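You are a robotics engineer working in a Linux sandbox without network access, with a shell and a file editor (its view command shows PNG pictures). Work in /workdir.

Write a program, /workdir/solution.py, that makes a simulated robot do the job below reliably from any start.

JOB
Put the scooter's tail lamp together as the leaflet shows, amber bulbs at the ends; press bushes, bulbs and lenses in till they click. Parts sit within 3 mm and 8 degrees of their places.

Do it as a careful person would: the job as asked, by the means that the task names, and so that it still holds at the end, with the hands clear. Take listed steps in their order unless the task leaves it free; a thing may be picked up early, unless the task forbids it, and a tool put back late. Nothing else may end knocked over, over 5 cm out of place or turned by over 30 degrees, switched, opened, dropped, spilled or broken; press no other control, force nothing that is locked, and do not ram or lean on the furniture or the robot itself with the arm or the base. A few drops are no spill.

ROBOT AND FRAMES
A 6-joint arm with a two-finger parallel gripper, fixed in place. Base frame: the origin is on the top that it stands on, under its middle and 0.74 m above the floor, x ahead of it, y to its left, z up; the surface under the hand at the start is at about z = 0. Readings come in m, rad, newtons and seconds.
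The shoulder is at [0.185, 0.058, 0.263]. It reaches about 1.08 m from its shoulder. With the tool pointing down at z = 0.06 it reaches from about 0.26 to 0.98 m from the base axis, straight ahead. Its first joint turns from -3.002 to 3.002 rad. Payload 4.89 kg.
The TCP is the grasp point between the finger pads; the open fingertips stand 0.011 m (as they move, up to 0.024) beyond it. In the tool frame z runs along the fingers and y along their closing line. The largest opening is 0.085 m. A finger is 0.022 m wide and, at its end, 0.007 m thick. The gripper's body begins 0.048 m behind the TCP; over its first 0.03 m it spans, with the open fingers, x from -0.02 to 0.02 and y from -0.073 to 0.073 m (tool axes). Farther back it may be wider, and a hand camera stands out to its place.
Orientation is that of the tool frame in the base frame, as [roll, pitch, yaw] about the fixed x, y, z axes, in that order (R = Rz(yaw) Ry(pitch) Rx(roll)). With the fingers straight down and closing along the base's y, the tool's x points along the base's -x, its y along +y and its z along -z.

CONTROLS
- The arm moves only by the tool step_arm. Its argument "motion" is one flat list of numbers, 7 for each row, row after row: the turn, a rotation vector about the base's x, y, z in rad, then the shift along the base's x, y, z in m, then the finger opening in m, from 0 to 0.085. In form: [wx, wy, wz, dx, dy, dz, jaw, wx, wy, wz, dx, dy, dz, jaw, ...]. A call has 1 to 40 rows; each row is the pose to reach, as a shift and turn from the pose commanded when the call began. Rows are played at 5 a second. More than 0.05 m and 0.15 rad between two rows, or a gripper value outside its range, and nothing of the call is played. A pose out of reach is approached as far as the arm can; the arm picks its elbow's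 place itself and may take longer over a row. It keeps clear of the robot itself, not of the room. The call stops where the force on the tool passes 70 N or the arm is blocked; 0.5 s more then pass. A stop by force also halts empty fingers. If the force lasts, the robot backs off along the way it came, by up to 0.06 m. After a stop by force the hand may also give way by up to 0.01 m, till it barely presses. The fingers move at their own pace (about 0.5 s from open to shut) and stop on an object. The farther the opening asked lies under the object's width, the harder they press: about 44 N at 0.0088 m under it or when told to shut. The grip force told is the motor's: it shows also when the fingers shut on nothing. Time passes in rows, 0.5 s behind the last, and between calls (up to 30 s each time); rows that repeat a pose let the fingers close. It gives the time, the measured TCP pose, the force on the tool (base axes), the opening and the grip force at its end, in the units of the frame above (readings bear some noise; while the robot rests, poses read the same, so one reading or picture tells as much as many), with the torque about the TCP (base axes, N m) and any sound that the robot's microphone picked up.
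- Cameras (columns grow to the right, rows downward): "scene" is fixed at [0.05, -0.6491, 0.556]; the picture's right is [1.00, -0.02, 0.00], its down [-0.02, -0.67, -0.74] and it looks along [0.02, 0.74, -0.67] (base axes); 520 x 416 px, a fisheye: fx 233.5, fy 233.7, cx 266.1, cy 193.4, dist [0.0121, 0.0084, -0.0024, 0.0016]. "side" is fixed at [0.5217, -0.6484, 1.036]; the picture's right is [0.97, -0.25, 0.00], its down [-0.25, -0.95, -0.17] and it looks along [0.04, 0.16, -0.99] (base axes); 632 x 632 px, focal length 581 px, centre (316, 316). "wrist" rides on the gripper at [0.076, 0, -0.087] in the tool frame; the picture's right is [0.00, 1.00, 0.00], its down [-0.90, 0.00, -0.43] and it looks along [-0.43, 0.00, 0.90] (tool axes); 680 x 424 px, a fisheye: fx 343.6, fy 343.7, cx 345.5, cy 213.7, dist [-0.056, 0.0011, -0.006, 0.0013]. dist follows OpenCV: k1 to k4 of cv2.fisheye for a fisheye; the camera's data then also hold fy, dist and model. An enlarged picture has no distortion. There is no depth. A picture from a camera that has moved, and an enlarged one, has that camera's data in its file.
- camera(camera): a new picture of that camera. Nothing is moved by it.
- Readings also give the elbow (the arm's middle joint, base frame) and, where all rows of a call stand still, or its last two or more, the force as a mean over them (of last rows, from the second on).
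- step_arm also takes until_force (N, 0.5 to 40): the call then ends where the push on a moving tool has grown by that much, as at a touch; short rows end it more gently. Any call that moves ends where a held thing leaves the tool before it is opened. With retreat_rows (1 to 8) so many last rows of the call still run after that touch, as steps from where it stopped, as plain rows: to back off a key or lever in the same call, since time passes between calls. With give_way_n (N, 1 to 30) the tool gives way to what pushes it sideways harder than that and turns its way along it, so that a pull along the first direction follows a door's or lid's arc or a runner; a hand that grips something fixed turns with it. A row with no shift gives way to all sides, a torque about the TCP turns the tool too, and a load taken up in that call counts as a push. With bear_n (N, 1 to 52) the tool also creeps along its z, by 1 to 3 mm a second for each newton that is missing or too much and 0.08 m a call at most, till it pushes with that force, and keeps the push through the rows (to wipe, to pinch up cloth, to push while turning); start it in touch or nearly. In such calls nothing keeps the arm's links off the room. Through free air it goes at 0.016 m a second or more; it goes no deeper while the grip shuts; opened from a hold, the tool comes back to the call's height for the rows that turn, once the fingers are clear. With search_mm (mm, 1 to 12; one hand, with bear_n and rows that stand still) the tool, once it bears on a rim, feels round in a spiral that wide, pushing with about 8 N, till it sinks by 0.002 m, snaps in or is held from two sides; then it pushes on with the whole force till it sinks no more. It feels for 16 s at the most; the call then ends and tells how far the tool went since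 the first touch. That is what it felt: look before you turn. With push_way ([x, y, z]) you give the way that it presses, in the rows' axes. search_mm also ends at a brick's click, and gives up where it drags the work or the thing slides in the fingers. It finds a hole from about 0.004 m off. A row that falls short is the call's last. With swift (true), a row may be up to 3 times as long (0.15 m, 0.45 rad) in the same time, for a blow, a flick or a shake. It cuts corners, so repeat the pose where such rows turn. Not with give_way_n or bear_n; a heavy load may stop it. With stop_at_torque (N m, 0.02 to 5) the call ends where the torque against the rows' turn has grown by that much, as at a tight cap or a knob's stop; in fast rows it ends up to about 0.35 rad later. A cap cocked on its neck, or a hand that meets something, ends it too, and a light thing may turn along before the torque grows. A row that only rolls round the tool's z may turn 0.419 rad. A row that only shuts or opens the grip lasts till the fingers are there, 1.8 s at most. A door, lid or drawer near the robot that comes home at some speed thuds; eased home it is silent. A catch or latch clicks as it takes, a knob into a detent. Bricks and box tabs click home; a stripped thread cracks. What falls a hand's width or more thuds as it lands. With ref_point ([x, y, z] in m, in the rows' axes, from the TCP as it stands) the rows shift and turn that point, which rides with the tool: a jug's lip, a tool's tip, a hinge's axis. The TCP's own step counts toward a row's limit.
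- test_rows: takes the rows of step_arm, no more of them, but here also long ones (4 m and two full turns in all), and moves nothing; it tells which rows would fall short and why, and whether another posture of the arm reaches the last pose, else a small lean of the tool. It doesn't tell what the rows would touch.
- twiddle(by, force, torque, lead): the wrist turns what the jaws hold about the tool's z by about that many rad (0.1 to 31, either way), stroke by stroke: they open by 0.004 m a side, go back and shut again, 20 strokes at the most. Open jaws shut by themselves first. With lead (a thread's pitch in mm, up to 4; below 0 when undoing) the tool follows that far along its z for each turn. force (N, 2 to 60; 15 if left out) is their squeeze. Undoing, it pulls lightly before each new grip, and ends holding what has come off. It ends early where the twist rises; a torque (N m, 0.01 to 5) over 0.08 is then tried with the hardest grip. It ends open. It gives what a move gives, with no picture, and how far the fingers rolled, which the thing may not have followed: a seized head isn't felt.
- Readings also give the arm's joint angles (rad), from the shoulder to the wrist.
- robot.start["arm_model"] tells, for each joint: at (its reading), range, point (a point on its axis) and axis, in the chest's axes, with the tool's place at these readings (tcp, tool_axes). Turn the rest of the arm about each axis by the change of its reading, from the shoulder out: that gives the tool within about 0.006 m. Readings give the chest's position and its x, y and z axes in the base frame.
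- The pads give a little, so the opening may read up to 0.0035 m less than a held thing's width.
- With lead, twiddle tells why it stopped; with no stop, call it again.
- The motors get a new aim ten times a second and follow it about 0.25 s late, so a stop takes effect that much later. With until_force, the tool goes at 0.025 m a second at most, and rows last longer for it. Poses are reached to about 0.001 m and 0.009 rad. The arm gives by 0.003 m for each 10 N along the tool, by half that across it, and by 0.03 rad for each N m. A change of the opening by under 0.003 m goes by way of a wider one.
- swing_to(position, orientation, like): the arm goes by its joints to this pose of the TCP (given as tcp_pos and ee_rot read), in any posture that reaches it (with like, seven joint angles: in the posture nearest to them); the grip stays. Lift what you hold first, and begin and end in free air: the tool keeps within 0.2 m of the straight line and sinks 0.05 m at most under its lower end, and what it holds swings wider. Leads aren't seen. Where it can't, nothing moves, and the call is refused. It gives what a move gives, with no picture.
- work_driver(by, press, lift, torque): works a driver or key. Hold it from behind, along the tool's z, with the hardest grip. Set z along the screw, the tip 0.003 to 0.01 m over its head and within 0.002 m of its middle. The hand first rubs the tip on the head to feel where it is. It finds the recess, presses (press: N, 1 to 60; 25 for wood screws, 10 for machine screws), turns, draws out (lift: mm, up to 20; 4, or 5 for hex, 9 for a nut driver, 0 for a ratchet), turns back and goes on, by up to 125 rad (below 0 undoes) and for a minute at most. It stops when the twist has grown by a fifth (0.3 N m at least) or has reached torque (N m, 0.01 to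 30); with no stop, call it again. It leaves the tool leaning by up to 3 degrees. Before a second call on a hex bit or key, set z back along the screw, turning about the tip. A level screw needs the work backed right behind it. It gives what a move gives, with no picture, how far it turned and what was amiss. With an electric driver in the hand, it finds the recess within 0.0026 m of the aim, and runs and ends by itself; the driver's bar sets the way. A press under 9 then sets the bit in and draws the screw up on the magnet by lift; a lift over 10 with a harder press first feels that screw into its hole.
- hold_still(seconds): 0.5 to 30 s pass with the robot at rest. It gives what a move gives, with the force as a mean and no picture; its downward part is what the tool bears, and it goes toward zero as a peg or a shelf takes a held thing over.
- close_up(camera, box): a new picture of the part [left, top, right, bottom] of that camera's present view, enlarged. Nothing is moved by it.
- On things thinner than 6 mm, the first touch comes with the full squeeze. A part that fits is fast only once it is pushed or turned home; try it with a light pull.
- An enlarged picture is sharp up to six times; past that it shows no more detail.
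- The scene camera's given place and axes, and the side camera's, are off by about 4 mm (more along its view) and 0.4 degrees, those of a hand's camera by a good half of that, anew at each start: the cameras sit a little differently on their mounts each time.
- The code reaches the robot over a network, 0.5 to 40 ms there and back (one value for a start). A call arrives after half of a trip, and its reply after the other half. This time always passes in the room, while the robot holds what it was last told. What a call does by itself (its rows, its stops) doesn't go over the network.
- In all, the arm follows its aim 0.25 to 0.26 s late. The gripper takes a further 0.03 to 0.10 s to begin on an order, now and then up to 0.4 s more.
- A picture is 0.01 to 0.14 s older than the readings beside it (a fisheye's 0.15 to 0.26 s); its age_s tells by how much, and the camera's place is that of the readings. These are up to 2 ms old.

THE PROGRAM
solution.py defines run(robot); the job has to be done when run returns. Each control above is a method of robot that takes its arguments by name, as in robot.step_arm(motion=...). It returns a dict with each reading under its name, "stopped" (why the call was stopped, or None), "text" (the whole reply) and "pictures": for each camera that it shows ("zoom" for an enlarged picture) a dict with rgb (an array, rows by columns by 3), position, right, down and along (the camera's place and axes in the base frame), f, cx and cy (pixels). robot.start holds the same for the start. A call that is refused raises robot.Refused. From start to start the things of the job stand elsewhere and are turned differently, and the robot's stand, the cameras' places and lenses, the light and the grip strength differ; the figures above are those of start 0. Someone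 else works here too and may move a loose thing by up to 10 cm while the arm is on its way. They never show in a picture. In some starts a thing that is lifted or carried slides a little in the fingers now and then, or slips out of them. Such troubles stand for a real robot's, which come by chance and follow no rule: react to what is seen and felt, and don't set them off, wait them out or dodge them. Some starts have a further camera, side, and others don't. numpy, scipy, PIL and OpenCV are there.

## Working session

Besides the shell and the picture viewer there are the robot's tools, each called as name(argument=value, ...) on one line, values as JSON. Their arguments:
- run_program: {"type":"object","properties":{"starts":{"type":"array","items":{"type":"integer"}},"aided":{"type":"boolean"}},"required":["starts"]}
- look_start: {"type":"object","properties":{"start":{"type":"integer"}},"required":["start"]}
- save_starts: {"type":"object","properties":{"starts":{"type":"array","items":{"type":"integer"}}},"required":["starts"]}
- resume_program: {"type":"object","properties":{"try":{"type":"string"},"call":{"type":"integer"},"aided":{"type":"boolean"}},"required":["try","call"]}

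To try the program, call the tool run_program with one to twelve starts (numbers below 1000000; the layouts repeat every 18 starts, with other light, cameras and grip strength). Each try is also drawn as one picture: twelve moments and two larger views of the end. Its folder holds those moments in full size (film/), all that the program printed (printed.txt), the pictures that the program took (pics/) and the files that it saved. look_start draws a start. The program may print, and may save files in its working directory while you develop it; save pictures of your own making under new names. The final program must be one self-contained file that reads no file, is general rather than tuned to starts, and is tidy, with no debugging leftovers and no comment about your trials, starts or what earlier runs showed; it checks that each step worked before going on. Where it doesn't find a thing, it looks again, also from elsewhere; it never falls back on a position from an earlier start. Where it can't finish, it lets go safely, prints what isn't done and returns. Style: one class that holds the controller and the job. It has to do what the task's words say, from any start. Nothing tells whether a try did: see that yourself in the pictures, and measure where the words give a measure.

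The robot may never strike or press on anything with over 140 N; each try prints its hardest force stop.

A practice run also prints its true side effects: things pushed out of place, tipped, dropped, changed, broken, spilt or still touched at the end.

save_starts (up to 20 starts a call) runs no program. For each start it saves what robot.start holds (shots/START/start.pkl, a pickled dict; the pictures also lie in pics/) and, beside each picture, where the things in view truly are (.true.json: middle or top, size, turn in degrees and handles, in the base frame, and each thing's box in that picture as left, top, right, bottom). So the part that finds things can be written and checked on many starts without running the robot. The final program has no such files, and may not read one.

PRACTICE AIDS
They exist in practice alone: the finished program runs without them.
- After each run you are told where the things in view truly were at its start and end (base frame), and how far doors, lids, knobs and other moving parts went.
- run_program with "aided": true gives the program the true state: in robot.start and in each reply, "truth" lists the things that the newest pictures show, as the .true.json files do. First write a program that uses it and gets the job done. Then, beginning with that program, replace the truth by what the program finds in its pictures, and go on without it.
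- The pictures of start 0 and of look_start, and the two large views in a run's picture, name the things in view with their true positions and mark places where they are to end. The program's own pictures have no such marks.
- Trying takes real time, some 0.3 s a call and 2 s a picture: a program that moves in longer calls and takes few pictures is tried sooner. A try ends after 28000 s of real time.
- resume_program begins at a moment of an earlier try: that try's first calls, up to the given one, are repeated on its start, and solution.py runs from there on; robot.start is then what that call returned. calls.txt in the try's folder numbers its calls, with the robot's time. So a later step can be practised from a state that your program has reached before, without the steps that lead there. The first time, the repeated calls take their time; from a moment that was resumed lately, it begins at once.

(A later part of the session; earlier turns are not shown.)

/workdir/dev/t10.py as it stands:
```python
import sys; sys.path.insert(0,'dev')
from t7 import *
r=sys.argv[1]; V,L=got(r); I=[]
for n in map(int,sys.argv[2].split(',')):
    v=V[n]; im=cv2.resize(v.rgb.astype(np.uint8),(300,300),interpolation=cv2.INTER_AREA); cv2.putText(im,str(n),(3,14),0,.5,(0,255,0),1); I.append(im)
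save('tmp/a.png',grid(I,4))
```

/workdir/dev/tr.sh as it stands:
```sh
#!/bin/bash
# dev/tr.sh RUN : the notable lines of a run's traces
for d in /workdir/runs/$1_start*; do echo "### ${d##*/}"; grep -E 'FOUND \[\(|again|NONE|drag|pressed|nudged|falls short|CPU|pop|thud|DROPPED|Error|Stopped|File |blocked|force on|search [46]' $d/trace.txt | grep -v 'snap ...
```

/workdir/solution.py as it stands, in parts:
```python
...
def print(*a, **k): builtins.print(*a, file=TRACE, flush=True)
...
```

run_program(starts=[41,39,42,43,47,52,33,35])

```text
start 41: the program ran to its end; ended at 1028 s after 909 calls; force stops 0; side effects: none; picture: runs/027_start41/film.png
truly, at the start (base frame, m): square reflector middle [0.509, -0.384, 0.012], turned 32.0 degrees; square grey seal middle [0.623, -0.106, 0.011], turned -28.0 degrees; long reflector middle [0.576, -0.256, 0.012], turned 35.0 degrees; long grey seal middle [0.825, -0.246, 0.011], turned -45.0 degrees; square reflector middle [0.418, -0.421, 0.012], turned -112.0 degrees; square grey seal middle [0.697, -0.15, 0.011], turned -47.0 degrees; amber lens middle [0.589, -0.485, 0.014], turned -131.0 degrees; amber flasher bulb middle [0.67, -0.384, 0.023], turned -59.0 degrees; red lens middle [0.878, -0.479, 0.014], turned -129.0 degrees; clear stop bulb middle [0.654, -0.536, 0.017], turned -71.0 degrees; clear stop bulb middle [0.596, -0.321, 0.017], turned -11.0 degrees; amber lens middle [0.846, -0.667, 0.014], turned 108.0 degrees; amber flasher bulb middle [0.696, -0.426, 0.023], turned -59.0 degrees; blue mounting bush middle [0.855, -0.427, 0.009], turned 44.0 degrees; blue mounting bush middle [0.929, -0.331, 0.009], turned 18.0 degrees; yellow locking pin middle [0.489, -0.047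, 0.017], turned -45.0 degrees
truly, at the end (base frame, m): square reflector middle [0.698, -0.276, 0.032], turned 45.0 degrees; square grey seal middle [0.813, -0.391, 0.036], turned -46.0 degrees; long reflector middle [0.755, -0.334, 0.032], turned 135.0 degrees; long grey seal middle [0.755, -0.333, 0.035], turned -45.0 degrees; square reflector middle [0.812, -0.391, 0.032], turned -45.0 degrees; square grey seal middle [0.698, -0.277, 0.035], turned -45.0 degrees; amber lens middle [0.698, -0.276, 0.051], turned -135.0 degrees; amber flasher bulb middle [0.698, -0.276, 0.04], turned -45.0 degrees; red lens middle [0.755, -0.334, 0.051], turned 135.0 degrees; clear stop bulb middle [0.741, -0.32, 0.04], turned -102.0 degrees; clear stop bulb middle [0.769, -0.348, 0.04], turned 5.0 degrees; amber lens middle [0.812, -0.391, 0.051], turned 135.0 degrees; amber flasher bulb middle [0.812, -0.391, 0.04], turned -44.0 degrees; blue mounting bush middle [0.832, -0.344, 0.024], turned -15.0 degrees; blue mounting bush middle [0.745, -0.257, 0.024], turned -26.0 degrees; bulb holder block middle [0.683, -0.406, 0.009], turned -59.0 degrees

start 39: the program ran to its end; ended at 668 s after 610 calls; force stops 0; side effects: none; picture: runs/027_start39/film.png
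truly, at the start (base frame, m): square reflector middle [0.504, -0.141, 0.012], turned -148.0 degrees; square grey seal middle [0.439, -0.084, 0.011], turned -77.0 degrees; long reflector middle [0.441, -0.209, 0.012], turned 46.0 degrees; long grey seal middle [0.747, -0.229, 0.011], turned -43.0 degrees; square reflector middle [0.336, -0.212, 0.012], turned 25.0 degrees; square grey seal middle [0.621, -0.09, 0.011], turned -70.0 degrees; amber lens middle [0.727, -0.456, 0.014], turned -53.0 degrees; amber flasher bulb middle [0.498, -0.259, 0.017], turned 166.0 degrees; red lens middle [0.854, -0.485, 0.014], turned 162.0 degrees; clear stop bulb middle [0.618, -0.5, 0.017], turned -16.0 degrees; clear stop bulb middle [0.463, -0.359, 0.017], turned 38.0 degrees; amber lens middle [0.534, -0.621, 0.014], turned 154.0 degrees; amber flasher bulb middle [0.552, -0.479, 0.017], turned -92.0 degrees; blue mounting bush middle [0.578, -0.428, 0.009], turned -67.0 degrees; blue mounting bush middle [0.824, -0.389, 0.009], turned 32.0 degrees
truly, at the end (base frame, m): square reflector middle [0.592, -0.241, 0.032], turned 135.0 degrees; square grey seal middle [0.707, -0.355, 0.035], turned -45.0 degrees; long reflector middle [0.649, -0.298, 0.032], turned 135.0 degrees; long grey seal middle [0.649, -0.298, 0.036], turned -45.0 degrees; square reflector middle [0.707, -0.356, 0.032], turned 45.0 degrees; square grey seal middle [0.591, -0.241, 0.036], turned -45.0 degrees; amber lens middle [0.592, -0.241, 0.051], turned 45.0 degrees; amber flasher bulb middle [0.592, -0.241, 0.04], turned -179.0 degrees; red lens middle [0.649, -0.298, 0.051], turned 135.0 degrees; clear stop bulb middle [0.635, -0.284, 0.04], turned -1.0 degrees; clear stop bulb middle [0.663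, -0.313, 0.04], turned 53.0 degrees; amber lens middle [0.706, -0.356, 0.051], turned -135.0 degrees; amber flasher bulb middle [0.706, -0.356, 0.04], turned -76.0 degrees; blue mounting bush middle [0.639, -0.221, 0.024], turned -98.0 degrees; blue mounting bush middle [0.726, -0.309, 0.024], turned 47.0 degrees; bulb holder block middle [0.578, -0.369, 0.009], turned -45.0 degrees

start 42: the program ran to its end; ended at 672 s after 597 calls; force stops 0; side effects: none; picture: runs/027_start42/film.png
truly, at the start (base frame, m): square reflector middle [0.421, -0.477, 0.012], turned -53.0 degrees; square grey seal middle [0.5, -0.066, 0.011], turned -35.0 degrees; long reflector middle [0.407, -0.216, 0.012], turned -150.0 degrees; long grey seal middle [0.67, -0.206, 0.011], turned -45.0 degrees; square reflector middle [0.37, -0.388, 0.012], turned -137.0 degrees; square grey seal middle [0.56, -0.146, 0.011], turned -48.0 degrees; amber lens middle [0.776, -0.47, 0.014], turned -171.0 degrees; amber flasher bulb middle [0.458, -0.435, 0.017], turned -141.0 degrees; red lens middle [0.607, -0.623, 0.014], turned -138.0 degrees; clear stop bulb middle [0.558, -0.489, 0.017], turned -112.0 degrees; clear stop bulb middle [0.497, -0.197, 0.017], turned -59.0 degrees; amber lens middle [0.894, -0.485, 0.014], turned 63.0 degrees; amber flasher bulb middle [0.518, -0.47, 0.017], turned -26.0 degrees; blue mounting bush middle [0.59, -0.523, 0.009], turned 115.0 degrees; blue mounting bush middle [0.733, -0.289, 0.009], turned 113.0 degrees; seal rest middle [0.56, -0.146, 0.005], turned -48.0 degrees
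truly, at the end (base frame, m): square reflector middle [0.557, -0.276, 0.032], turned -135.0 degrees; square grey seal middle [0.672, -0.391, 0.036], turned -45.0 degrees; long reflector middle [0.614, -0.333, 0.032], turned -45.0 degrees; long grey seal middle [0.614, -0.333, 0.036], turned -45.0 degrees; square reflector middle [0.671, -0.391, 0.032], turned -135.0 degrees; square grey seal middle [0.557, -0.276, 0.036], turned -46.0 degrees; amber lens middle [0.557, -0.276, 0.051], turned -135.0 degrees; amber flasher bulb middle [0.671, -0.391, 0.04], turned -125.0 degrees; red lens middle [0.614, -0.334, 0.051], turned 135.0 degrees; clear stop bulb middle [0.6, -0.319, 0.04], turned -99.0 degrees; clear stop bulb middle [0.628, -0.348, 0.04], turned -59.0 degrees; amber lens middle [0.671, -0.391, 0.051], turned 135.0 degrees; amber flasher bulb middle [0.557, -0.276, 0.04], turned -11.0 degrees; blue mounting bush middle [0.603, -0.256, 0.024], turned 115.0 degrees; blue mounting bush middle [0.691, -0.344, 0.024], turned 112.0 degrees; bulb holder block middle [0.543, -0.404, 0.009], turned -45.0 degrees

start 43: the program ran to its end; ended at 704 s after 642 calls; force stops 0; side effects: none; picture: runs/027_start43/film.png
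truly, at the start (base frame, m): square reflector middle [0.39, 0.032, 0.012], turned -97.0 degrees; square grey seal middle [0.366, 0.338, 0.011], turned -25.0 degrees; long reflector middle [0.374, 0.21, 0.012], turned 129.0 degrees; long grey seal middle [0.582, 0.367, 0.011], turned -3.0 degrees; square reflector middle [0.551, 0.061, 0.012], turned -102.0 degrees; square grey seal middle [0.481, 0.373, 0.011], turned 4.0 degrees; amber lens middle [0.691, 0.045, 0.014], turned 52.0 degrees; amber flasher bulb middle [0.484, 0.132, 0.017], turned -73.0 degrees; red lens middle [0.869, 0.167, 0.014], turned 64.0 degrees; clear stop bulb middle [0.695, 0.148, 0.023], turned 0.0 degrees; clear stop bulb middle [0.498, -0.009, 0.017], turned 117.0 degrees; amber lens middle [0.82, 0.291, 0.014], turned -164.0 degrees; amber flasher bulb middle [0.643, 0.19, 0.017], turned -150.0 degrees; blue mounting bush middle [0.791, 0.225, 0.009], turned 180.0 degrees; blue mounting bush middle [0.938, 0.418, 0.009], turned 102.0 degrees; bulb holder block middle [0.62, 0.148, 0.009], turned 0.0 degrees
truly, at the end (base frame, m): square reflector middle [0.701, 0.248, 0.032], turned -90.0 degrees; long reflector middle [0.62, 0.248, 0.032], turned 180.0 degrees; long grey seal middle [0.62, 0.248, 0.036], turned 0.0 degrees; square reflector middle [0.539, 0.248, 0.032], turned -180.0 degrees; square grey seal middle [0.539, 0.248, 0.036], turned 0.0 degrees; amber lens middle [0.701, 0.248, 0.051], turned 90.0 degrees; amber flasher bulb middle [0.701, 0.248, 0.04], turned -59.0 degrees; red lens middle [0.62, 0.248, 0.051], turned 0.0 degrees; clear stop bulb middle [0.6, 0.248, 0.04], turned 14.0 degrees; clear stop bulb middle [0.64, 0.248, 0.04], turned 162.0 degrees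; amber lens middle [0.539, 0.248, 0.051], turned -90.0 degrees; amber flasher bulb middle [0.539, 0.248, 0.04], turned -75.0 degrees; blue mounting bush middle [0.682, 0.295, 0.024], turned -165.0 degrees; blue mounting bush middle [0.558, 0.295, 0.024], turned -168.0 degrees; bulb holder block middle [0.62, 0.148, 0.009], turned 0.0 degrees; seal rest middle [0.582, 0.367, 0.005], turned -3.0 degrees

start 47: the program ran to its end; ended at 871 s after 757 calls; force stops 0; side effects: none; picture: runs/027_start47/film.png
truly, at the start (base frame, m): square reflector middle [0.479, -0.405, 0.012], turned -169.0 degrees; square grey seal middle [0.569, 0.025, 0.011], turned -26.0 degrees; long reflector middle [0.53, -0.083, 0.012], turned 142.0 degrees; long grey seal middle [0.755, -0.145, 0.011], turned -51.0 degrees; square reflector middle [0.446, -0.197, 0.012], turned 147.0 degrees; square grey seal middle [0.647, -0.048, 0.011], turned -46.0 degrees; amber lens middle [0.744, -0.487, 0.014], turned -163.0 degrees; amber flasher bulb middle [0.594, -0.324, 0.023], turned -44.0 degrees; red lens middle [0.835, -0.416, 0.014], turned -36.0 degrees; clear stop bulb middle [0.553, -0.426, 0.017], turned -31.0 degrees; clear stop bulb middle [0.561, -0.161, 0.017], turned 82.0 degrees; amber lens middle [0.991, -0.318, 0.014], turned -133.0 degrees; amber flasher bulb middle [0.662, -0.323, 0.017], turned 42.0 degrees; blue mounting bush middle [0.874, -0.541, 0.009], turned 175.0 degrees; blue mounting bush middle [0.638, -0.51, 0.009], turned -40.0 degrees; yellow locking pin middle [0.419, 0.024, 0.017], turned -45.0 degrees
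truly, at the end (base frame, m): square reflector middle [0.627, -0.206, 0.032], turned 135.0 degrees; square grey seal middle [0.742, -0.32, 0.036], turned -45.0 degrees; long reflector middle [0.685, -0.263, 0.032], turned 135.0 degrees; long grey seal middle [0.685, -0.263, 0.036], turned -45.0 degrees; square reflector middle [0.742, -0.32, 0.032], turned 135.0 degrees; square grey seal middle [0.627, -0.206, 0.036], turned -45.0 degrees; amber lens middle [0.627, -0.206, 0.051], turned 135.0 degrees; amber flasher bulb middle [0.742, -0.32, 0.04], turned -29.0 degrees; red lens middle [0.685, -0.263, 0.051], turned -45.0 degrees; clear stop bulb middle [0.67, -0.249, 0.04], turned -2.0 degrees; clear stop bulb middle [0.699, -0.277, 0.04], turned 82.0 degrees; amber lens middle [0.742, -0.32, 0.051], turned 135.0 degrees; amber flasher bulb middle [0.627, -0.206, 0.04], turned 117.0 degrees; blue mounting bush middle [0.762, -0.273, 0.024], turned 61.0 degrees; blue mounting bush middle [0.674, -0.186, 0.024], turned -103.0 degrees; bulb holder block middle [0.612, -0.341, 0.009], turned -44.0 degrees

start 52: the program ran to its end; ended at 771 s after 630 calls; force stops 0; side effects: none; picture: runs/027_start52/film.png
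truly, at the start (base frame, m): square reflector middle [0.347, -0.279, 0.012], turned -90.0 degrees; square grey seal middle [0.444, -0.014, 0.011], turned -23.0 degrees; long reflector middle [0.41, -0.151, 0.012], turned 123.0 degrees; long grey seal middle [0.622, -0.166, 0.011], turned -50.0 degrees; square reflector middle [0.357, -0.073, 0.012], turned 67.0 degrees; square grey seal middle [0.507, -0.095, 0.011], turned -70.0 degrees; amber lens middle [0.618, -0.484, 0.014], turned 143.0 degrees; amber flasher bulb middle [0.53, -0.324, 0.017], turned -14.0 degrees; red lens middle [0.753, -0.436, 0.014], turned 146.0 degrees; clear stop bulb middle [0.522, -0.501, 0.017], turned 138.0 degrees; clear stop bulb middle [0.433, -0.267, 0.017], turned 90.0 degrees; amber lens middle [0.585, -0.612, 0.014], turned 64.0 degrees; amber flasher bulb middle [0.469, -0.486, 0.017], turned -135.0 degrees; blue mounting bush middle [0.91, -0.396, 0.009], turned -108.0 degrees; blue mounting bush middle [0.677, -0.527, 0.009], turned -78.0 degrees; seal rest middle [0.507, -0.095, 0.005], turned -70.0 degrees
truly, at the end (base frame, m): square reflector middle [0.521, -0.241, 0.032], turned 45.0 degrees; square grey seal middle [0.636, -0.355, 0.035], turned -45.0 degrees; long reflector middle [0.578, -0.298, 0.032], turned 135.0 degrees; long grey seal middle [0.579, -0.298, 0.036], turned -45.0 degrees; square reflector middle [0.635, -0.355, 0.032], turned 45.0 degrees; square grey seal middle [0.522, -0.241, 0.036], turned -45.0 degrees; amber lens middle [0.521, -0.241, 0.051], turned 135.0 degrees; amber flasher bulb middle [0.521, -0.241, 0.04], turned -103.0 degrees; red lens middle [0.579, -0.298, 0.051], turned 135.0 degrees; clear stop bulb middle [0.564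, -0.284, 0.04], turned 156.0 degrees; clear stop bulb middle [0.593, -0.312, 0.04], turned 104.0 degrees; amber lens middle [0.636, -0.355, 0.051], turned -46.0 degrees; amber flasher bulb middle [0.636, -0.355, 0.04], turned -119.0 degrees; blue mounting bush middle [0.568, -0.221, 0.024], turned 165.0 degrees; blue mounting bush middle [0.656, -0.309, 0.024], turned -34.0 degrees; bulb holder block middle [0.508, -0.369, 0.009], turned -45.0 degrees

start 33: the program ran to its end; ended at 653 s after 582 calls; force stops 0; side effects: none; picture: runs/027_start33/film.png
truly, at the start (base frame, m): square reflector middle [0.394, -0.167, 0.012], turned -88.0 degrees; square grey seal middle [0.554, -0.113, 0.011], turned -48.0 degrees; long reflector middle [0.48, -0.252, 0.012], turned -93.0 degrees; long grey seal middle [0.7, -0.242, 0.011], turned -45.0 degrees; square reflector middle [0.353, -0.386, 0.012], turned -50.0 degrees; square grey seal middle [0.619, -0.169, 0.011], turned -46.0 degrees; amber lens middle [0.777, -0.343, 0.014], turned -97.0 degrees; amber flasher bulb middle [0.555, -0.361, 0.017], turned 17.0 degrees; red lens middle [0.825, -0.503, 0.014], turned -78.0 degrees; clear stop bulb middle [0.647, -0.538, 0.017], turned 135.0 degrees; clear stop bulb middle [0.471, -0.481, 0.017], turned 43.0 degrees; amber lens middle [0.735, -0.666, 0.014], turned -4.0 degrees; amber flasher bulb middle [0.673, -0.593, 0.017], turned 81.0 degrees; blue mounting bush middle [0.617, -0.413, 0.009], turned -172.0 degrees; blue mounting bush middle [0.602, -0.59, 0.009], turned 60.0 degrees; bulb holder block middle [0.578, -0.44, 0.009], turned -45.0 degrees
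truly, at the end (base frame, m): square reflector middle [0.706, -0.426, 0.032], turned -44.0 degrees; square grey seal middle [0.707, -0.426, 0.036], turned -45.0 degrees; long reflector middle [0.649, -0.369, 0.032], turned -45.0 degrees; long grey seal middle [0.65, -0.369, 0.036], turned -45.0 degrees; square reflector middle [0.592, -0.312, 0.032], turned -45.0 degrees; square grey seal middle [0.592, -0.311, 0.036], turned -45.0 degrees; amber lens middle [0.592, -0.312, 0.051], turned -45.0 degrees; amber flasher bulb middle [0.592, -0.312, 0.04], turned -58.0 degrees; red lens middle [0.649, -0.369, 0.051], turned -45.0 degrees; clear stop bulb middle [0.635, -0.355, 0.04], turned 165.0 degrees; clear stop bulb middle [0.663, -0.383, 0.04], turned 59.0 degrees; amber lens middle [0.706, -0.426, 0.051], turned -45.0 degrees; amber flasher bulb middle [0.706, -0.426, 0.04], turned 20.0 degrees; blue mounting bush middle [0.639, -0.292, 0.024], turned -171.0 degrees; blue mounting bush middle [0.726, -0.38, 0.024], turned -59.0 degrees; bulb holder block middle [0.578, -0.44, 0.009], turned -45.0 degrees

start 35: the program ran to its end; ended at 793 s after 719 calls; force stops 0; side effects: none; picture: runs/027_start35/film.png
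truly, at the start (base frame, m): square reflector middle [0.431, -0.193, 0.012], turned 176.0 degrees; square grey seal middle [0.641, -0.063, 0.011], turned -37.0 degrees; long reflector middle [0.58, -0.177, 0.012], turned 43.0 degrees; long grey seal middle [0.828, -0.229, 0.011], turned -47.0 degrees; square reflector middle [0.454, -0.358, 0.012], turned 143.0 degrees; square grey seal middle [0.73, -0.141, 0.011], turned -66.0 degrees; amber lens middle [0.871, -0.486, 0.014], turned -47.0 degrees; amber flasher bulb middle [0.589, -0.45, 0.017], turned 0.0 degrees; red lens middle [0.749, -0.573, 0.014], turned 128.0 degrees; clear stop bulb middle [0.654, -0.459, 0.017], turned 72.0 degrees; clear stop bulb middle [0.618, -0.239, 0.017], turned -116.0 degrees; amber lens middle [0.627, -0.524, 0.014], turned -120.0 degrees; amber flasher bulb middle [0.708, -0.43, 0.023], turned -46.0 degrees; blue mounting bush middle [0.878, -0.61, 0.009], turned -132.0 degrees; blue mounting bush middle [0.891, -0.316, 0.009], turned -63.0 degrees
truly, at the end (base frame, m): square reflector middle [0.812, -0.391, 0.032], turned 135.0 degrees; square grey seal middle [0.812, -0.39, 0.036], turned -45.0 degrees; long reflector middle [0.755, -0.334, 0.032], turned 135.0 degrees; long grey seal middle [0.755, -0.333, 0.035], turned -45.0 degrees; square reflector middle [0.698, -0.276, 0.032], turned 45.0 degrees; square grey seal middle [0.697, -0.276, 0.035], turned -45.0 degrees; amber lens middle [0.698, -0.276, 0.051], turned -45.0 degrees; amber flasher bulb middle [0.812, -0.391, 0.04], turned 75.0 degrees; red lens middle [0.755, -0.334, 0.051], turned 135.0 degrees; clear stop bulb middle [0.741, -0.32, 0.04], turned 87.0 degrees; clear stop bulb middle [0.769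, -0.348, 0.04], turned -116.0 degrees; amber lens middle [0.812, -0.391, 0.051], turned -45.0 degrees; amber flasher bulb middle [0.698, -0.276, 0.04], turned -31.0 degrees; blue mounting bush middle [0.745, -0.257, 0.024], turned -26.0 degrees; blue mounting bush middle [0.832, -0.344, 0.024], turned 0.0 degrees; bulb holder block middle [0.69, -0.412, 0.009], turned -46.0 degrees
```

```bash
cd /workdir; ls runs/027_start41 | grep -v state_; dev/tr.sh 027 140 16
```

```text
calls.txt
film
film.png
log.pkl
pics
printed.txt
solution.py
trace.txt
### 027_start33
FOUND [('amber bulb', np.float64(0.51))] 16
   falls short [-0.06  0.05  0.07  1.57 -0.    0.  ] 0.13 0
   falls short [-0.06  0.05  0.07  1.57 -0.    0.  ] 0.2 0.1
   falls short [-0.06  0.05  0.07  1.57 -0.    0.  ] 0.34 0
   falls short [-0.06  0.05  0.07  1.57 -0.    0.  ] 0.34 0.1
   falls short [-0.06  0.05  0.07  1.57 -0.    0.  ] 0.34 0.25
CPU 50 s, 364 moves, 102 pictures
### 027_start35
   falls short [ 0.23 -0.31  0.2   2.36 -0.45  0.  ] 0.2 0.1
   falls short [ 0.23 -0.31  0.2   2.36 -0.45  0.  ] 0.34 0.1
   falls short [ 0.23 -0.31  0.2   2.36 -0.45  0.  ] 0.34 0.25
FOUND [('amber bulb', np.float64(0.51))] 16
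CPU 58 s, 443 moves, 131 pictures
### 027_start39
FOUND [('amber bulb', np.float64(0.56)), ('amber bulb', np.float64(0.54))] 17
  nudged [-3.   2.9 -0. ] [ -4.2   2.4 -24.3] [0.6, -1.0, 0.8]
CPU 51 s, 381 moves, 110 pictures
### 027_start41
FOUND [('clear bulb', np.float64(0.6)), ('clear bulb', np.float64(0.57)), ('amber bulb', np.float64(0.51))] 18
   examined NONE [31, 32]
   examined NONE [34, 35]
  nudged [-2.6  0.7 -0. ] [ -2.8   2.2 -22.4] [-0.2, 0.2, 4.8]
  drag [-0.015 -0.22   0.065  5.498  0.25   0.   ] [0.035 0.02  0.   ]
  drag [ 0.006 -0.209  0.066  5.76   0.25   0.   ] [0.02 0.   0.  ]
  drag [ 0.183 -0.012  0.066  5.76   0.25   0.   ] [-0.016 -0.058  0.   ]
  drag [ 0.173 -0.055  0.066  6.021  0.25   0.   ] [-0.03  -0.052  0.   ]
CPU 74 s, 586 moves, 151 pictures
### 027_start42
CPU 52 s, 373 moves, 107 pictures
### 027_start43
  nudged [-3.3  0.  -0. ] [ -3.4  -0.7 -24.4] [-0.9, 0.0, 5.2]
CPU 56 s, 402 moves, 115 pictures
### 027_start47
  search 4 from [ 0.  -0.  11.5] to [-0.5 -1.8  1.6] 1 [2.2, -0.9, 0.5] 0.0174 stopped in row 8: it sank and 
  search 4 from [-0.5 -1.8  1.6] to [1.3 1.5 1.3] 1 [-3.9, 4.6, 7.2] 0.0174 None
  search 6 from [-0.2  0.4 10.9] to [-1.2 -0.6  4.6] 1 [1.7, 0.9, 0.5] 0.0176 stopped in row 8: it sank and 
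  search 6 from [-1.2 -0.6  4.6] to [0.1 0.2 4.2] 1 [1.8, 1.7, 8.7] 0.0169 None
blue bush: it would not go in; trying again
  nudged [ 3.8 -0.4 -0. ] [  2.8  -0.2 -19.8] [-0.5, 0.3, 0.0]
CPU 58 s, 486 moves, 131 pictures
### 027_start52
FOUND [('clear bulb', np.float64(0.51)), ('clear bulb', np.float64(0.53))] 18
  nudged [ 2.8  0.2 -0. ] [  3.1   0.  -22.5] [0.2, 0.0, 2.9]
     [660 s] pop  0.0581
  search 4 from [ 0.3  0.2 11.3] to [1.5 0.2 9.4] 8 [9.4, -7.0, 3.2] 0.0581 None
  search 4 from [1.5 0.2 9.4] to [ 2.6 -0.2  6.3] 8 [12.2, -4.0, 5.1] 0.0595 None
  search 4 from [ 2.6 -0.2  6.3] to [ 4.4 -0.1  4.2] 8 [3.7, 0.0, 8.8] 0.063 None
     [714 s] pop  0.0601
  search 6 from [-0.7  1.9  9.4] to [-1.7 -1.   6.4] 7 [1.5, 1.3, 0.6] 0.0585 stopped in row 8: it sank and 
  search 6 from [-1.7 -1.   6.4] to [ 2.6 -0.2  4.4] 8 [0.6, -0.5, 1.6] 0.0581 stopped in row 8: it sank and 
CPU 53 s, 395 moves, 115 pictures
```

View /workdir/runs/027_start43/film.png

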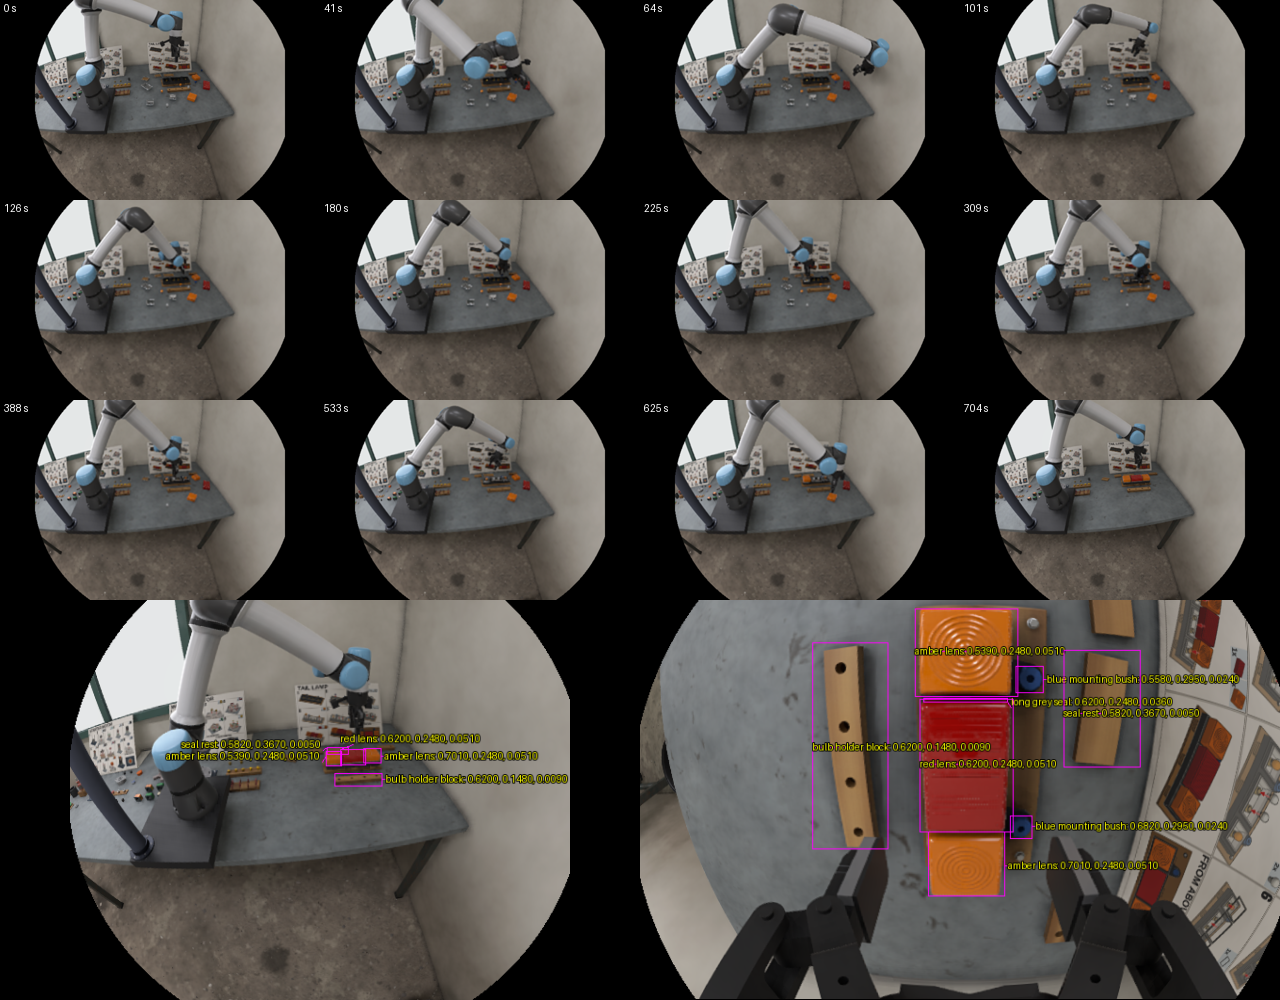

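```bash
cd /workdir; sed -n 1,50p runs/027_start47/trace.txt | cut -c1-175 | awk '/== square reflector/{exit}1'; echo; grep -A50 '== amber lens -0.081' runs/027_start52/trace.txt | cut -c1-175; echo; sed -n 1,22p runs/027_start41/trace.txt | cut -c1-150
```

```text
LAMP [ 0.6843 -0.2626 -0.0006] -44.83 [ 1.4 -0.8  1.5 -0.6 -0.2  2.6] 0.49 6
FOUND [] 15
== blue bush -0.062 99.9
   (call 76)
   examined [30, 31] [ 140.7 -208.5    9. ] z [-0. -0.  1.] [0.98 0.99]  
  grasp [ 0.137 -0.206  0.034  5.76   0.2    0.   ] 0.03 0.0076 0.43
   pregrasp [32] [ 141.4 -208.7    9. ] z [-0. -0.  1.] [0.87] moved [ 0.7 -0.2  0. ] 
  grip [ 0.4 -0.4 -0.7] 0.0175 12.9 held [ 1.1  0.3 24.2]
   inhand 33 | 0.77 [-0.9 -0.   0. ] [-0. -0.  0.] | 0.96 [-2.3 -0.1  1.8] [-0. -5.  0.] 
  set down at [ 0.117 -0.177  0.035  5.76   0.113 -0.   ]
  touched [ 0.5  0.1 -0.7] [-0.2, 0.0, 0.6]
   examined [34, 35] [ 119.3 -177.7    9. ] z [-0. -0.  1.] [0.99 0.99]  
  grasp [ 0.119 -0.178  0.034  5.76   0.     0.   ] 0.03 0.0097 0.0
   pregrasp [36] [ 119.4 -177.9    9. ] z [-0. -0.  1.] [0.98] moved [ 0.2 -0.2  0. ] 
  grip [-0.4 -0.2  0.4] 0.0175 13.6 held [-0.3  0.3 25.5]
   inhand 37 | 0.66 [-1.  -0.1 -0. ] [-0. -0. -0.] | 0.87 [-0.6 -0.4 -0.6] [-0.  -3.5 -0. ] 
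  search 2 from [ 0.3  0.1 11.2] to [-0.   0.4  0.4] 1 [0.5, 1.3, 1.1] 0.0175 stopped in row 8: it sank and 
== blue bush 0.062 156.3
   (call 129)
   examined [38, 39] [331.7 -63.8   9. ] z [-0.  0.  1.] [0.86 0.87]  
  grasp [ 0.321 -0.064  0.032  0.     0.5    0.   ] 0.03 0.0055 1.34
   pregrasp [40] [331.8 -64.1   9. ] z [-0.  0.  1.] [0.87] moved [ 0.1 -0.3 -0. ] 
  grip [-0.2 -0.7  1.6] 0.0179 12.7 held [ 2.5  0.8 27. ]
   inhand 41 | 0.83 [-0.3 -0.1  0. ] [ 0. -0. -0.] | 0.91 [-1.4 -0.2  1.6] [-0.  -3.1 -0. ] 
  set down at [ 0.11  -0.179  0.034 -0.     0.495  0.   ]
  touched [ 0.8 -0.6  0.4] [-0.1, -0.5, 0.6]
   examined [42, 43] [ 120.3 -179.4    9. ] z [-0. -0.  1.] [0.99 0.99]  
  grasp [ 0.12  -0.179  0.034  0.     0.     0.   ] 0.03 0.0097 0.0
   pregrasp [44] [ 121.  -179.2    9. ] z [-0. -0.  1.] [0.99] moved [0.7 0.2 0. ] 
  grip [-0.4 -0.1  0.3] 0.0181 13.2 held [-0.4  0.1 25.4]
   inhand 45 | 0.76 [-1.3 -0.1 -0. ] [-0. -0.  0.] | 0.87 [-0.6 -0.3 -0.9] [-0.  -3.5 -0. ] 
  search 2 from [-0.7  0.1 10.2] to [ 0.3 -3.3 -0.1] 1 [-0.2, 0.4, 1.3] 0.0176 stopped in row 8: it sank and 
  search 2 from [ 0.3 -3.3 -0.1] to [ 0.3 -1.2 -1.4] 1 [1.3, 3.0, 0.0] 0.0174 stopped in row 8: it sank and 
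   inhand 46 | 0.62 [-2.6 -0.  -0. ] [ 0.  0. -0.] | 0.93 [-0.7 -0.2 -2.8] [0.  0.5 0. ] 
  search 4 from [ 0.  -0.  11.5] to [-0.5 -1.8  1.6] 1 [2.2, -0.9, 0.5] 0.0174 stopped in row 8: it sank and 
  search 4 from [-0.5 -1.8  1.6] to [1.3 1.5 1.3] 1 [-3.9, 4.6, 7.2] 0.0174 None
   inhand 47 | 0.67 [-2.4 -0.  -0. ] [ 0. -0.  0.] | 0.89 [-0.8 -0.  -2.2] [-0.  -5.8 -0. ] 
  search 6 from [-0.2  0.4 10.9] to [-1.2 -0.6  4.6] 1 [1.7, 0.9, 0.5] 0.0176 stopped in row 8: it sank and 
  search 6 from [-1.2 -0.6  4.6] to [0.1 0.2 4.2] 1 [1.8, 1.7, 8.7] 0.0169 None
blue bush: it would not go in; trying again
   inhand 48 | 0.85 [-0.4 -0.  -0. ] [-0. -0. -0.] | 0.88 [ 0.2 -0.  -0.8] [-0.  -1.8  0. ] 
  set down at [ 0.101  0.123  0.03   4.712 -0.091 -0.   ]
  touched [-0.8  0.3 -0.1] [0.5, -0.2, 1.2]
   examined [49, 50] [100.2 121.2   9. ] z [-0.  0.  1.] [0.97 0.98]  
  grasp [0.1   0.121 0.034 4.974 0.    0.   ] 0.03 0.0097 0.0
   pregrasp [51] [100.2 121.    9. ] z [-0.  0.  1.] [0.96] moved [-0.  -0.2  0. ] 
  grip [-0.6 -0.3 -0.5] 0.0179 14.3 held [ 0.1  0.7 24.6]
   inhand 52 | 0.83 [-1.1 -0.1 -0. ] [-0. -0.  0.] | 0.92 [-0.6 -0.2 -0.9] [-0. -3. -0.] 
  search 2 from [ 0.2  0.5 11.3] to [ 0.4 -0.8 -0.8] 2 [-0.4, -1.1, 0.4] 0.0179 stopped in row 8: it sank and 

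== amber lens -0.081 572.5
   (call 510)
   examined [97, 98] [ 158.9 -103.1   13.7] z [-0. -0.  1.] [0.95 0.91]  
  grasp [ 0.159 -0.103  0.03   0.137  0.     0.   ] 0.071 0.0102 0.07
   pregrasp [99] [ 159.1 -103.7   13.7] z [-0. -0.  1.] [0.8] moved [ 0.2 -0.6 -0. ] 
  grip [-0.4 -0.1  0.5] 0.0579 29.0 held [-0.5  0.1 16.6]
   inhand 100 | 0.70 [-0.1 -0.1  0. ] [ 0.  0. -0.] | 0.85 [-0.1 -0.2  0.2] [-0.   1.7  0. ] 
  search 2 from [0.3 0.5 6.2] to [-0.2  0.4  0.2] 7 [0.3, 0.6, 0.8] 0.0579 stopped in row 8: it sank and 
== amber lens 0.081 600.5
   (call 536)
   examined [101, 102] [ 226.3 -217.6   13.8] z [0.   0.01 1.  ] [0.98 0.96]  
  grasp [ 0.225 -0.215  0.03   1.902 -0.2    0.   ] 0.071 0.0082 0.48
   pregrasp [103] [ 226.5 -217.8   13.8] z [0.   0.01 1.  ] [0.95] moved [ 0.2 -0.1 -0. ] 
  grip [-0.1 -0.1 -0.1] 0.0581 29.2 held [-0.4 -0.2 15.9]
   inhand 104 | 0.93 [0.5 0.1 0. ] [-0. -0. -0.] | 0.94 [0.5 0.1 0.2] [-0.1 -0.4 -0.1] 
  set down at [ 0.219 -0.196  0.029  2.094 -0.19  -0.   ]
  touched [-0.7  0.2  0.5] [0.4, 0.3, 0.6]
   examined [105, 106] [ 219.9 -198.3   13.6] z [ 0. -0.  1.] [0.98 0.96]  
  grasp [ 0.22  -0.198  0.03   2.1    0.     0.   ] 0.071 0.0101 0.0
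   pregrasp [107] [ 219.8 -198.3   13.6] z [ 0. -0.  1.] [0.97] moved [-0.1 -0.  -0. ] 
  grip [-0.5  0.4 -0.8] 0.0581 28.7 held [ 0.6 -0.1 15.2]
   inhand 108 | 0.27 [1.2 0.  0. ] [-0.  0.  0.] | 0.39 [-1.2 -0.   6.5] [ 0.   9.6 -0. ] 
  search 2 from [ 0.3  0.4 11.3] to [ 0.   0.4 11.2] 8 [-0.4, -0.2, 0.0] 0.0581 stopped in row 8: it sank and 
     [660 s] pop  0.0581
   inhand 109 | 0.28 [1.7 0.  0. ] [-0.  0.  0.] | 0.41 [-0.6 -0.   6.4] [-0.  10.4  0. ] 
  search 4 from [ 0.3  0.2 11.3] to [1.5 0.2 9.4] 8 [9.4, -7.0, 3.2] 0.0581 None
  search 4 from [1.5 0.2 9.4] to [ 2.6 -0.2  6.3] 8 [12.2, -4.0, 5.1] 0.0595 None
  search 4 from [ 2.6 -0.2  6.3] to [ 4.4 -0.1  4.2] 8 [3.7, 0.0, 8.8] 0.063 None
     [714 s] pop  0.0601
   inhand 110 | 0.21 [ 0.5 -0.   0. ] [-0. -0. -0.] | 0.38 [ 2.2 -0.   3.7] [-0. -4.  0.] 
  search 6 from [-0.7  1.9  9.4] to [-1.7 -1.   6.4] 7 [1.5, 1.3, 0.6] 0.0585 stopped in row 8: it sank and 
  search 6 from [-1.7 -1.   6.4] to [ 2.6 -0.2  4.4] 8 [0.6, -0.5, 1.6] 0.0581 stopped in row 8: it sank and 
== red lens 0 737.5
   (call 602)
   examined [111, 112] [220.9  25.7  13.5] z [0. 0. 1.] [0.97 0.78]  
  grasp [0.221 0.026 0.03  0.2   0.    0.   ] 0.071 0.01 0.09
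   pregrasp [113] [220.7  25.8  13.5] z [0. 0. 1.] [0.93] moved [-0.2  0.2 -0. ] 
  grip [ 0.9 -0.   0.2] 0.0582 29.6 held [ 0.9  0.3 16.2]
   inhand 114 | 0.76 [ 0.  -0.1 -0. ] [ 0.  0. -0.] | 0.82 [ 0.  -0.2 -0. ] [ 0.   0.6 -0.1] 
  search 2 from [-0.3 -0.1  6.3] to [-0.   0.3  0.2] 9 [-1.0, -0.3, 0.1] 0.0582 stopped in row 7: it sank and 
The lamp is put together.
CPU 53 s, 395 moves, 115 pictures

LAMP [ 0.7553 -0.334  -0.0003] -44.93 [ 0.4 -2.   3.5 -0.8  1.1 -2.5] 0.49 6
FOUND [('clear bulb', np.float64(0.6)), ('clear bulb', np.float64(0.57)), ('amber bulb', np.float64(0.51))] 18
== blue bush -0.062 102.1
   (call 78)
   examined NONE [31, 32]
   examined NONE [34, 35]
   examined [37, 38] [121.7 125.2   9. ] z [-0.  0.  1.] [0.97 0.89]  
  grasp [0.119 0.128 0.034 5.498 0.2   0.   ] 0.03 0.0076 0.4
   pregrasp [39] [122.1 124.7   9. ] z [-0.  0.  1.] [0.86] moved [ 0.4 -0.5  0. ] 
  grip [-0.6  0.3  0.3] 0.0183 24.0 held [ 0.2  0.4 25.5]
   inhand 40 | 0.73 [-0.1 -0.1  0. ] [-0. -0.  0.] | 0.89 [-1.7 -0.2  1.9] [-0.  -5.1  0. ] 
  set down at [-0.243  0.163  0.036  5.76   0.109 -0.   ]
  touched [ 0.3  0.  -1.3] [0.3, -0.9, -0.2]
   examined [41, 42] [-240.5  162.6    9. ] z [-0.  0.  1.] [0.98 0.99]  
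  grasp [-0.241  0.163  0.034  5.76   0.     0.   ] 0.03 0.008 0.0
   pregrasp [43] [-240.5  163.     9. ] z [-0.  0.  1.] [0.97] moved [0.1 0.3 0. ] 
  grip [ 0.4  0.1 -0.5] 0.0176 24.1 held [ 0.2 -0.2 24.6]
   inhand 44 | 0.81 [0.3 0.  0. ] [ 0. -0.  0.] | 0.92 [ 0.3  0.1 -0.2] [ 0.  -3.8 -0. ] 
  search 2 from [-0.7  1.  10.7] to [-0.1  0.2  0.1] 1 [0.7, -0.4, 0.6] 0.0176 stopped in row 8: it sank and 
== blue bush 0.062 184.0
   (call 156)
   examined [45, 46] [136.    5.5   9.1] z [ 1.   -0.03 -0.01] [0.76 0.79]  
```

```bash
cd /workdir; cat > dev/grips.py <<'E'
import re,glob,sys,collections,numpy as np
for f in sorted(sum((glob.glob(f'runs/{p}_*/trace.txt') for p in sys.argv[1:]),[])):
    G=collections.defaultdict(list); S=collections.Counter(); fam=None
    for line in open(f):
        if line.startswith('== '): fam=line.split()[2]
        m=re.match(r'  grip \[.*?\] (\S+) (\S+)',line)
        if m: G[fam].append(float(m[2]))
        if line.startswith('  search'): S[fam]+=1
    print(f.split('/')[1],'  '.join('%s %.0f/%d'%(k,np.median(v),S[k]) for k,v in G.items()))
E
python3 dev/grips.py 020 021 022 027; python3 dev/t10.py 027_start52 100,104,108,109
```

```text
020_start10 bush 18/1
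020_start11 bush 21/2  reflector 18/3  bulb 15/4  seal 14/2  lens 28/3
020_start12 bush 25/2  reflector 14/3  bulb 14/4  seal 11/1  lens 24/2
020_start16 bush 31/2  reflector 21/2  bulb 21/4  seal 17/2  lens 43/3
020_start17 bush 14/1
020_start6 bush 18/2  reflector 15/3  bulb 13/4  seal 12/3  lens 25/3
021_start10 bush 18/2  reflector 15/3  bulb 14/4  seal 11/3  lens 24/3
021_start12 bush 25/2  reflector 15/3  bulb 14/4  seal 12/3  lens 24/3
021_start17 bush 14/2  reflector 12/2  bulb 12/4  seal 9/2  lens 21/3
021_start2 bush 23/2  reflector 19/2  bulb 19/4  seal 15/2  lens 31/3
021_start4 bush 19/2  reflector 15/2  bulb 12/4  seal 10/0  lens 25/3
021_start8 bush 25/2  reflector 16/2  bulb 16/4  seal 13/2  lens 28/3
022_start1 bush 24/2  reflector 20/3  bulb 20/4  seal 16/2  lens 40/3
022_start13 bush 27/2  reflector 22/3  bulb 22/4  seal 18/1  lens 37/3
022_start14 bush 26/2  reflector 16/2  bulb 15/4  seal 12/2  lens 25/3
022_start15 bush 14/2  reflector 9/3  bulb 9/4  seal 8/2  lens 18/3
022_start5 bush 18/2  reflector 14/2  bulb 12/4  seal 10/2  lens 24/1
022_start9 bush 26/2  reflector 22/3  bulb 21/4  seal 17/3  lens 39/3
027_start33 bush 20/2  reflector 14/3  bulb 13/4  seal 11/2  lens 27/3
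027_start35 bush 38/2  reflector 25/2  bulb 22/4  seal 21/2  lens 37/3
027_start39 bush 12/2  reflector 10/3  bulb 9/4  seal 8/1  lens 16/3
027_start41 bush 19/2  reflector 16/3  bulb 15/4  seal 13/3  lens 26/3
027_start42 bush 20/2  reflector 14/3  bulb 13/4  seal 11/3  lens 27/3
027_start43 bush 35/2  reflector 20/3  bulb 20/4  seal 16/3  lens 34/3
027_start47 bush 13/8  reflector 11/3  bulb 10/4  seal 8/2  lens 17/3
027_start52 bush 18/2  reflector 14/3  bulb 14/4  seal 12/2  lens 29/8
```

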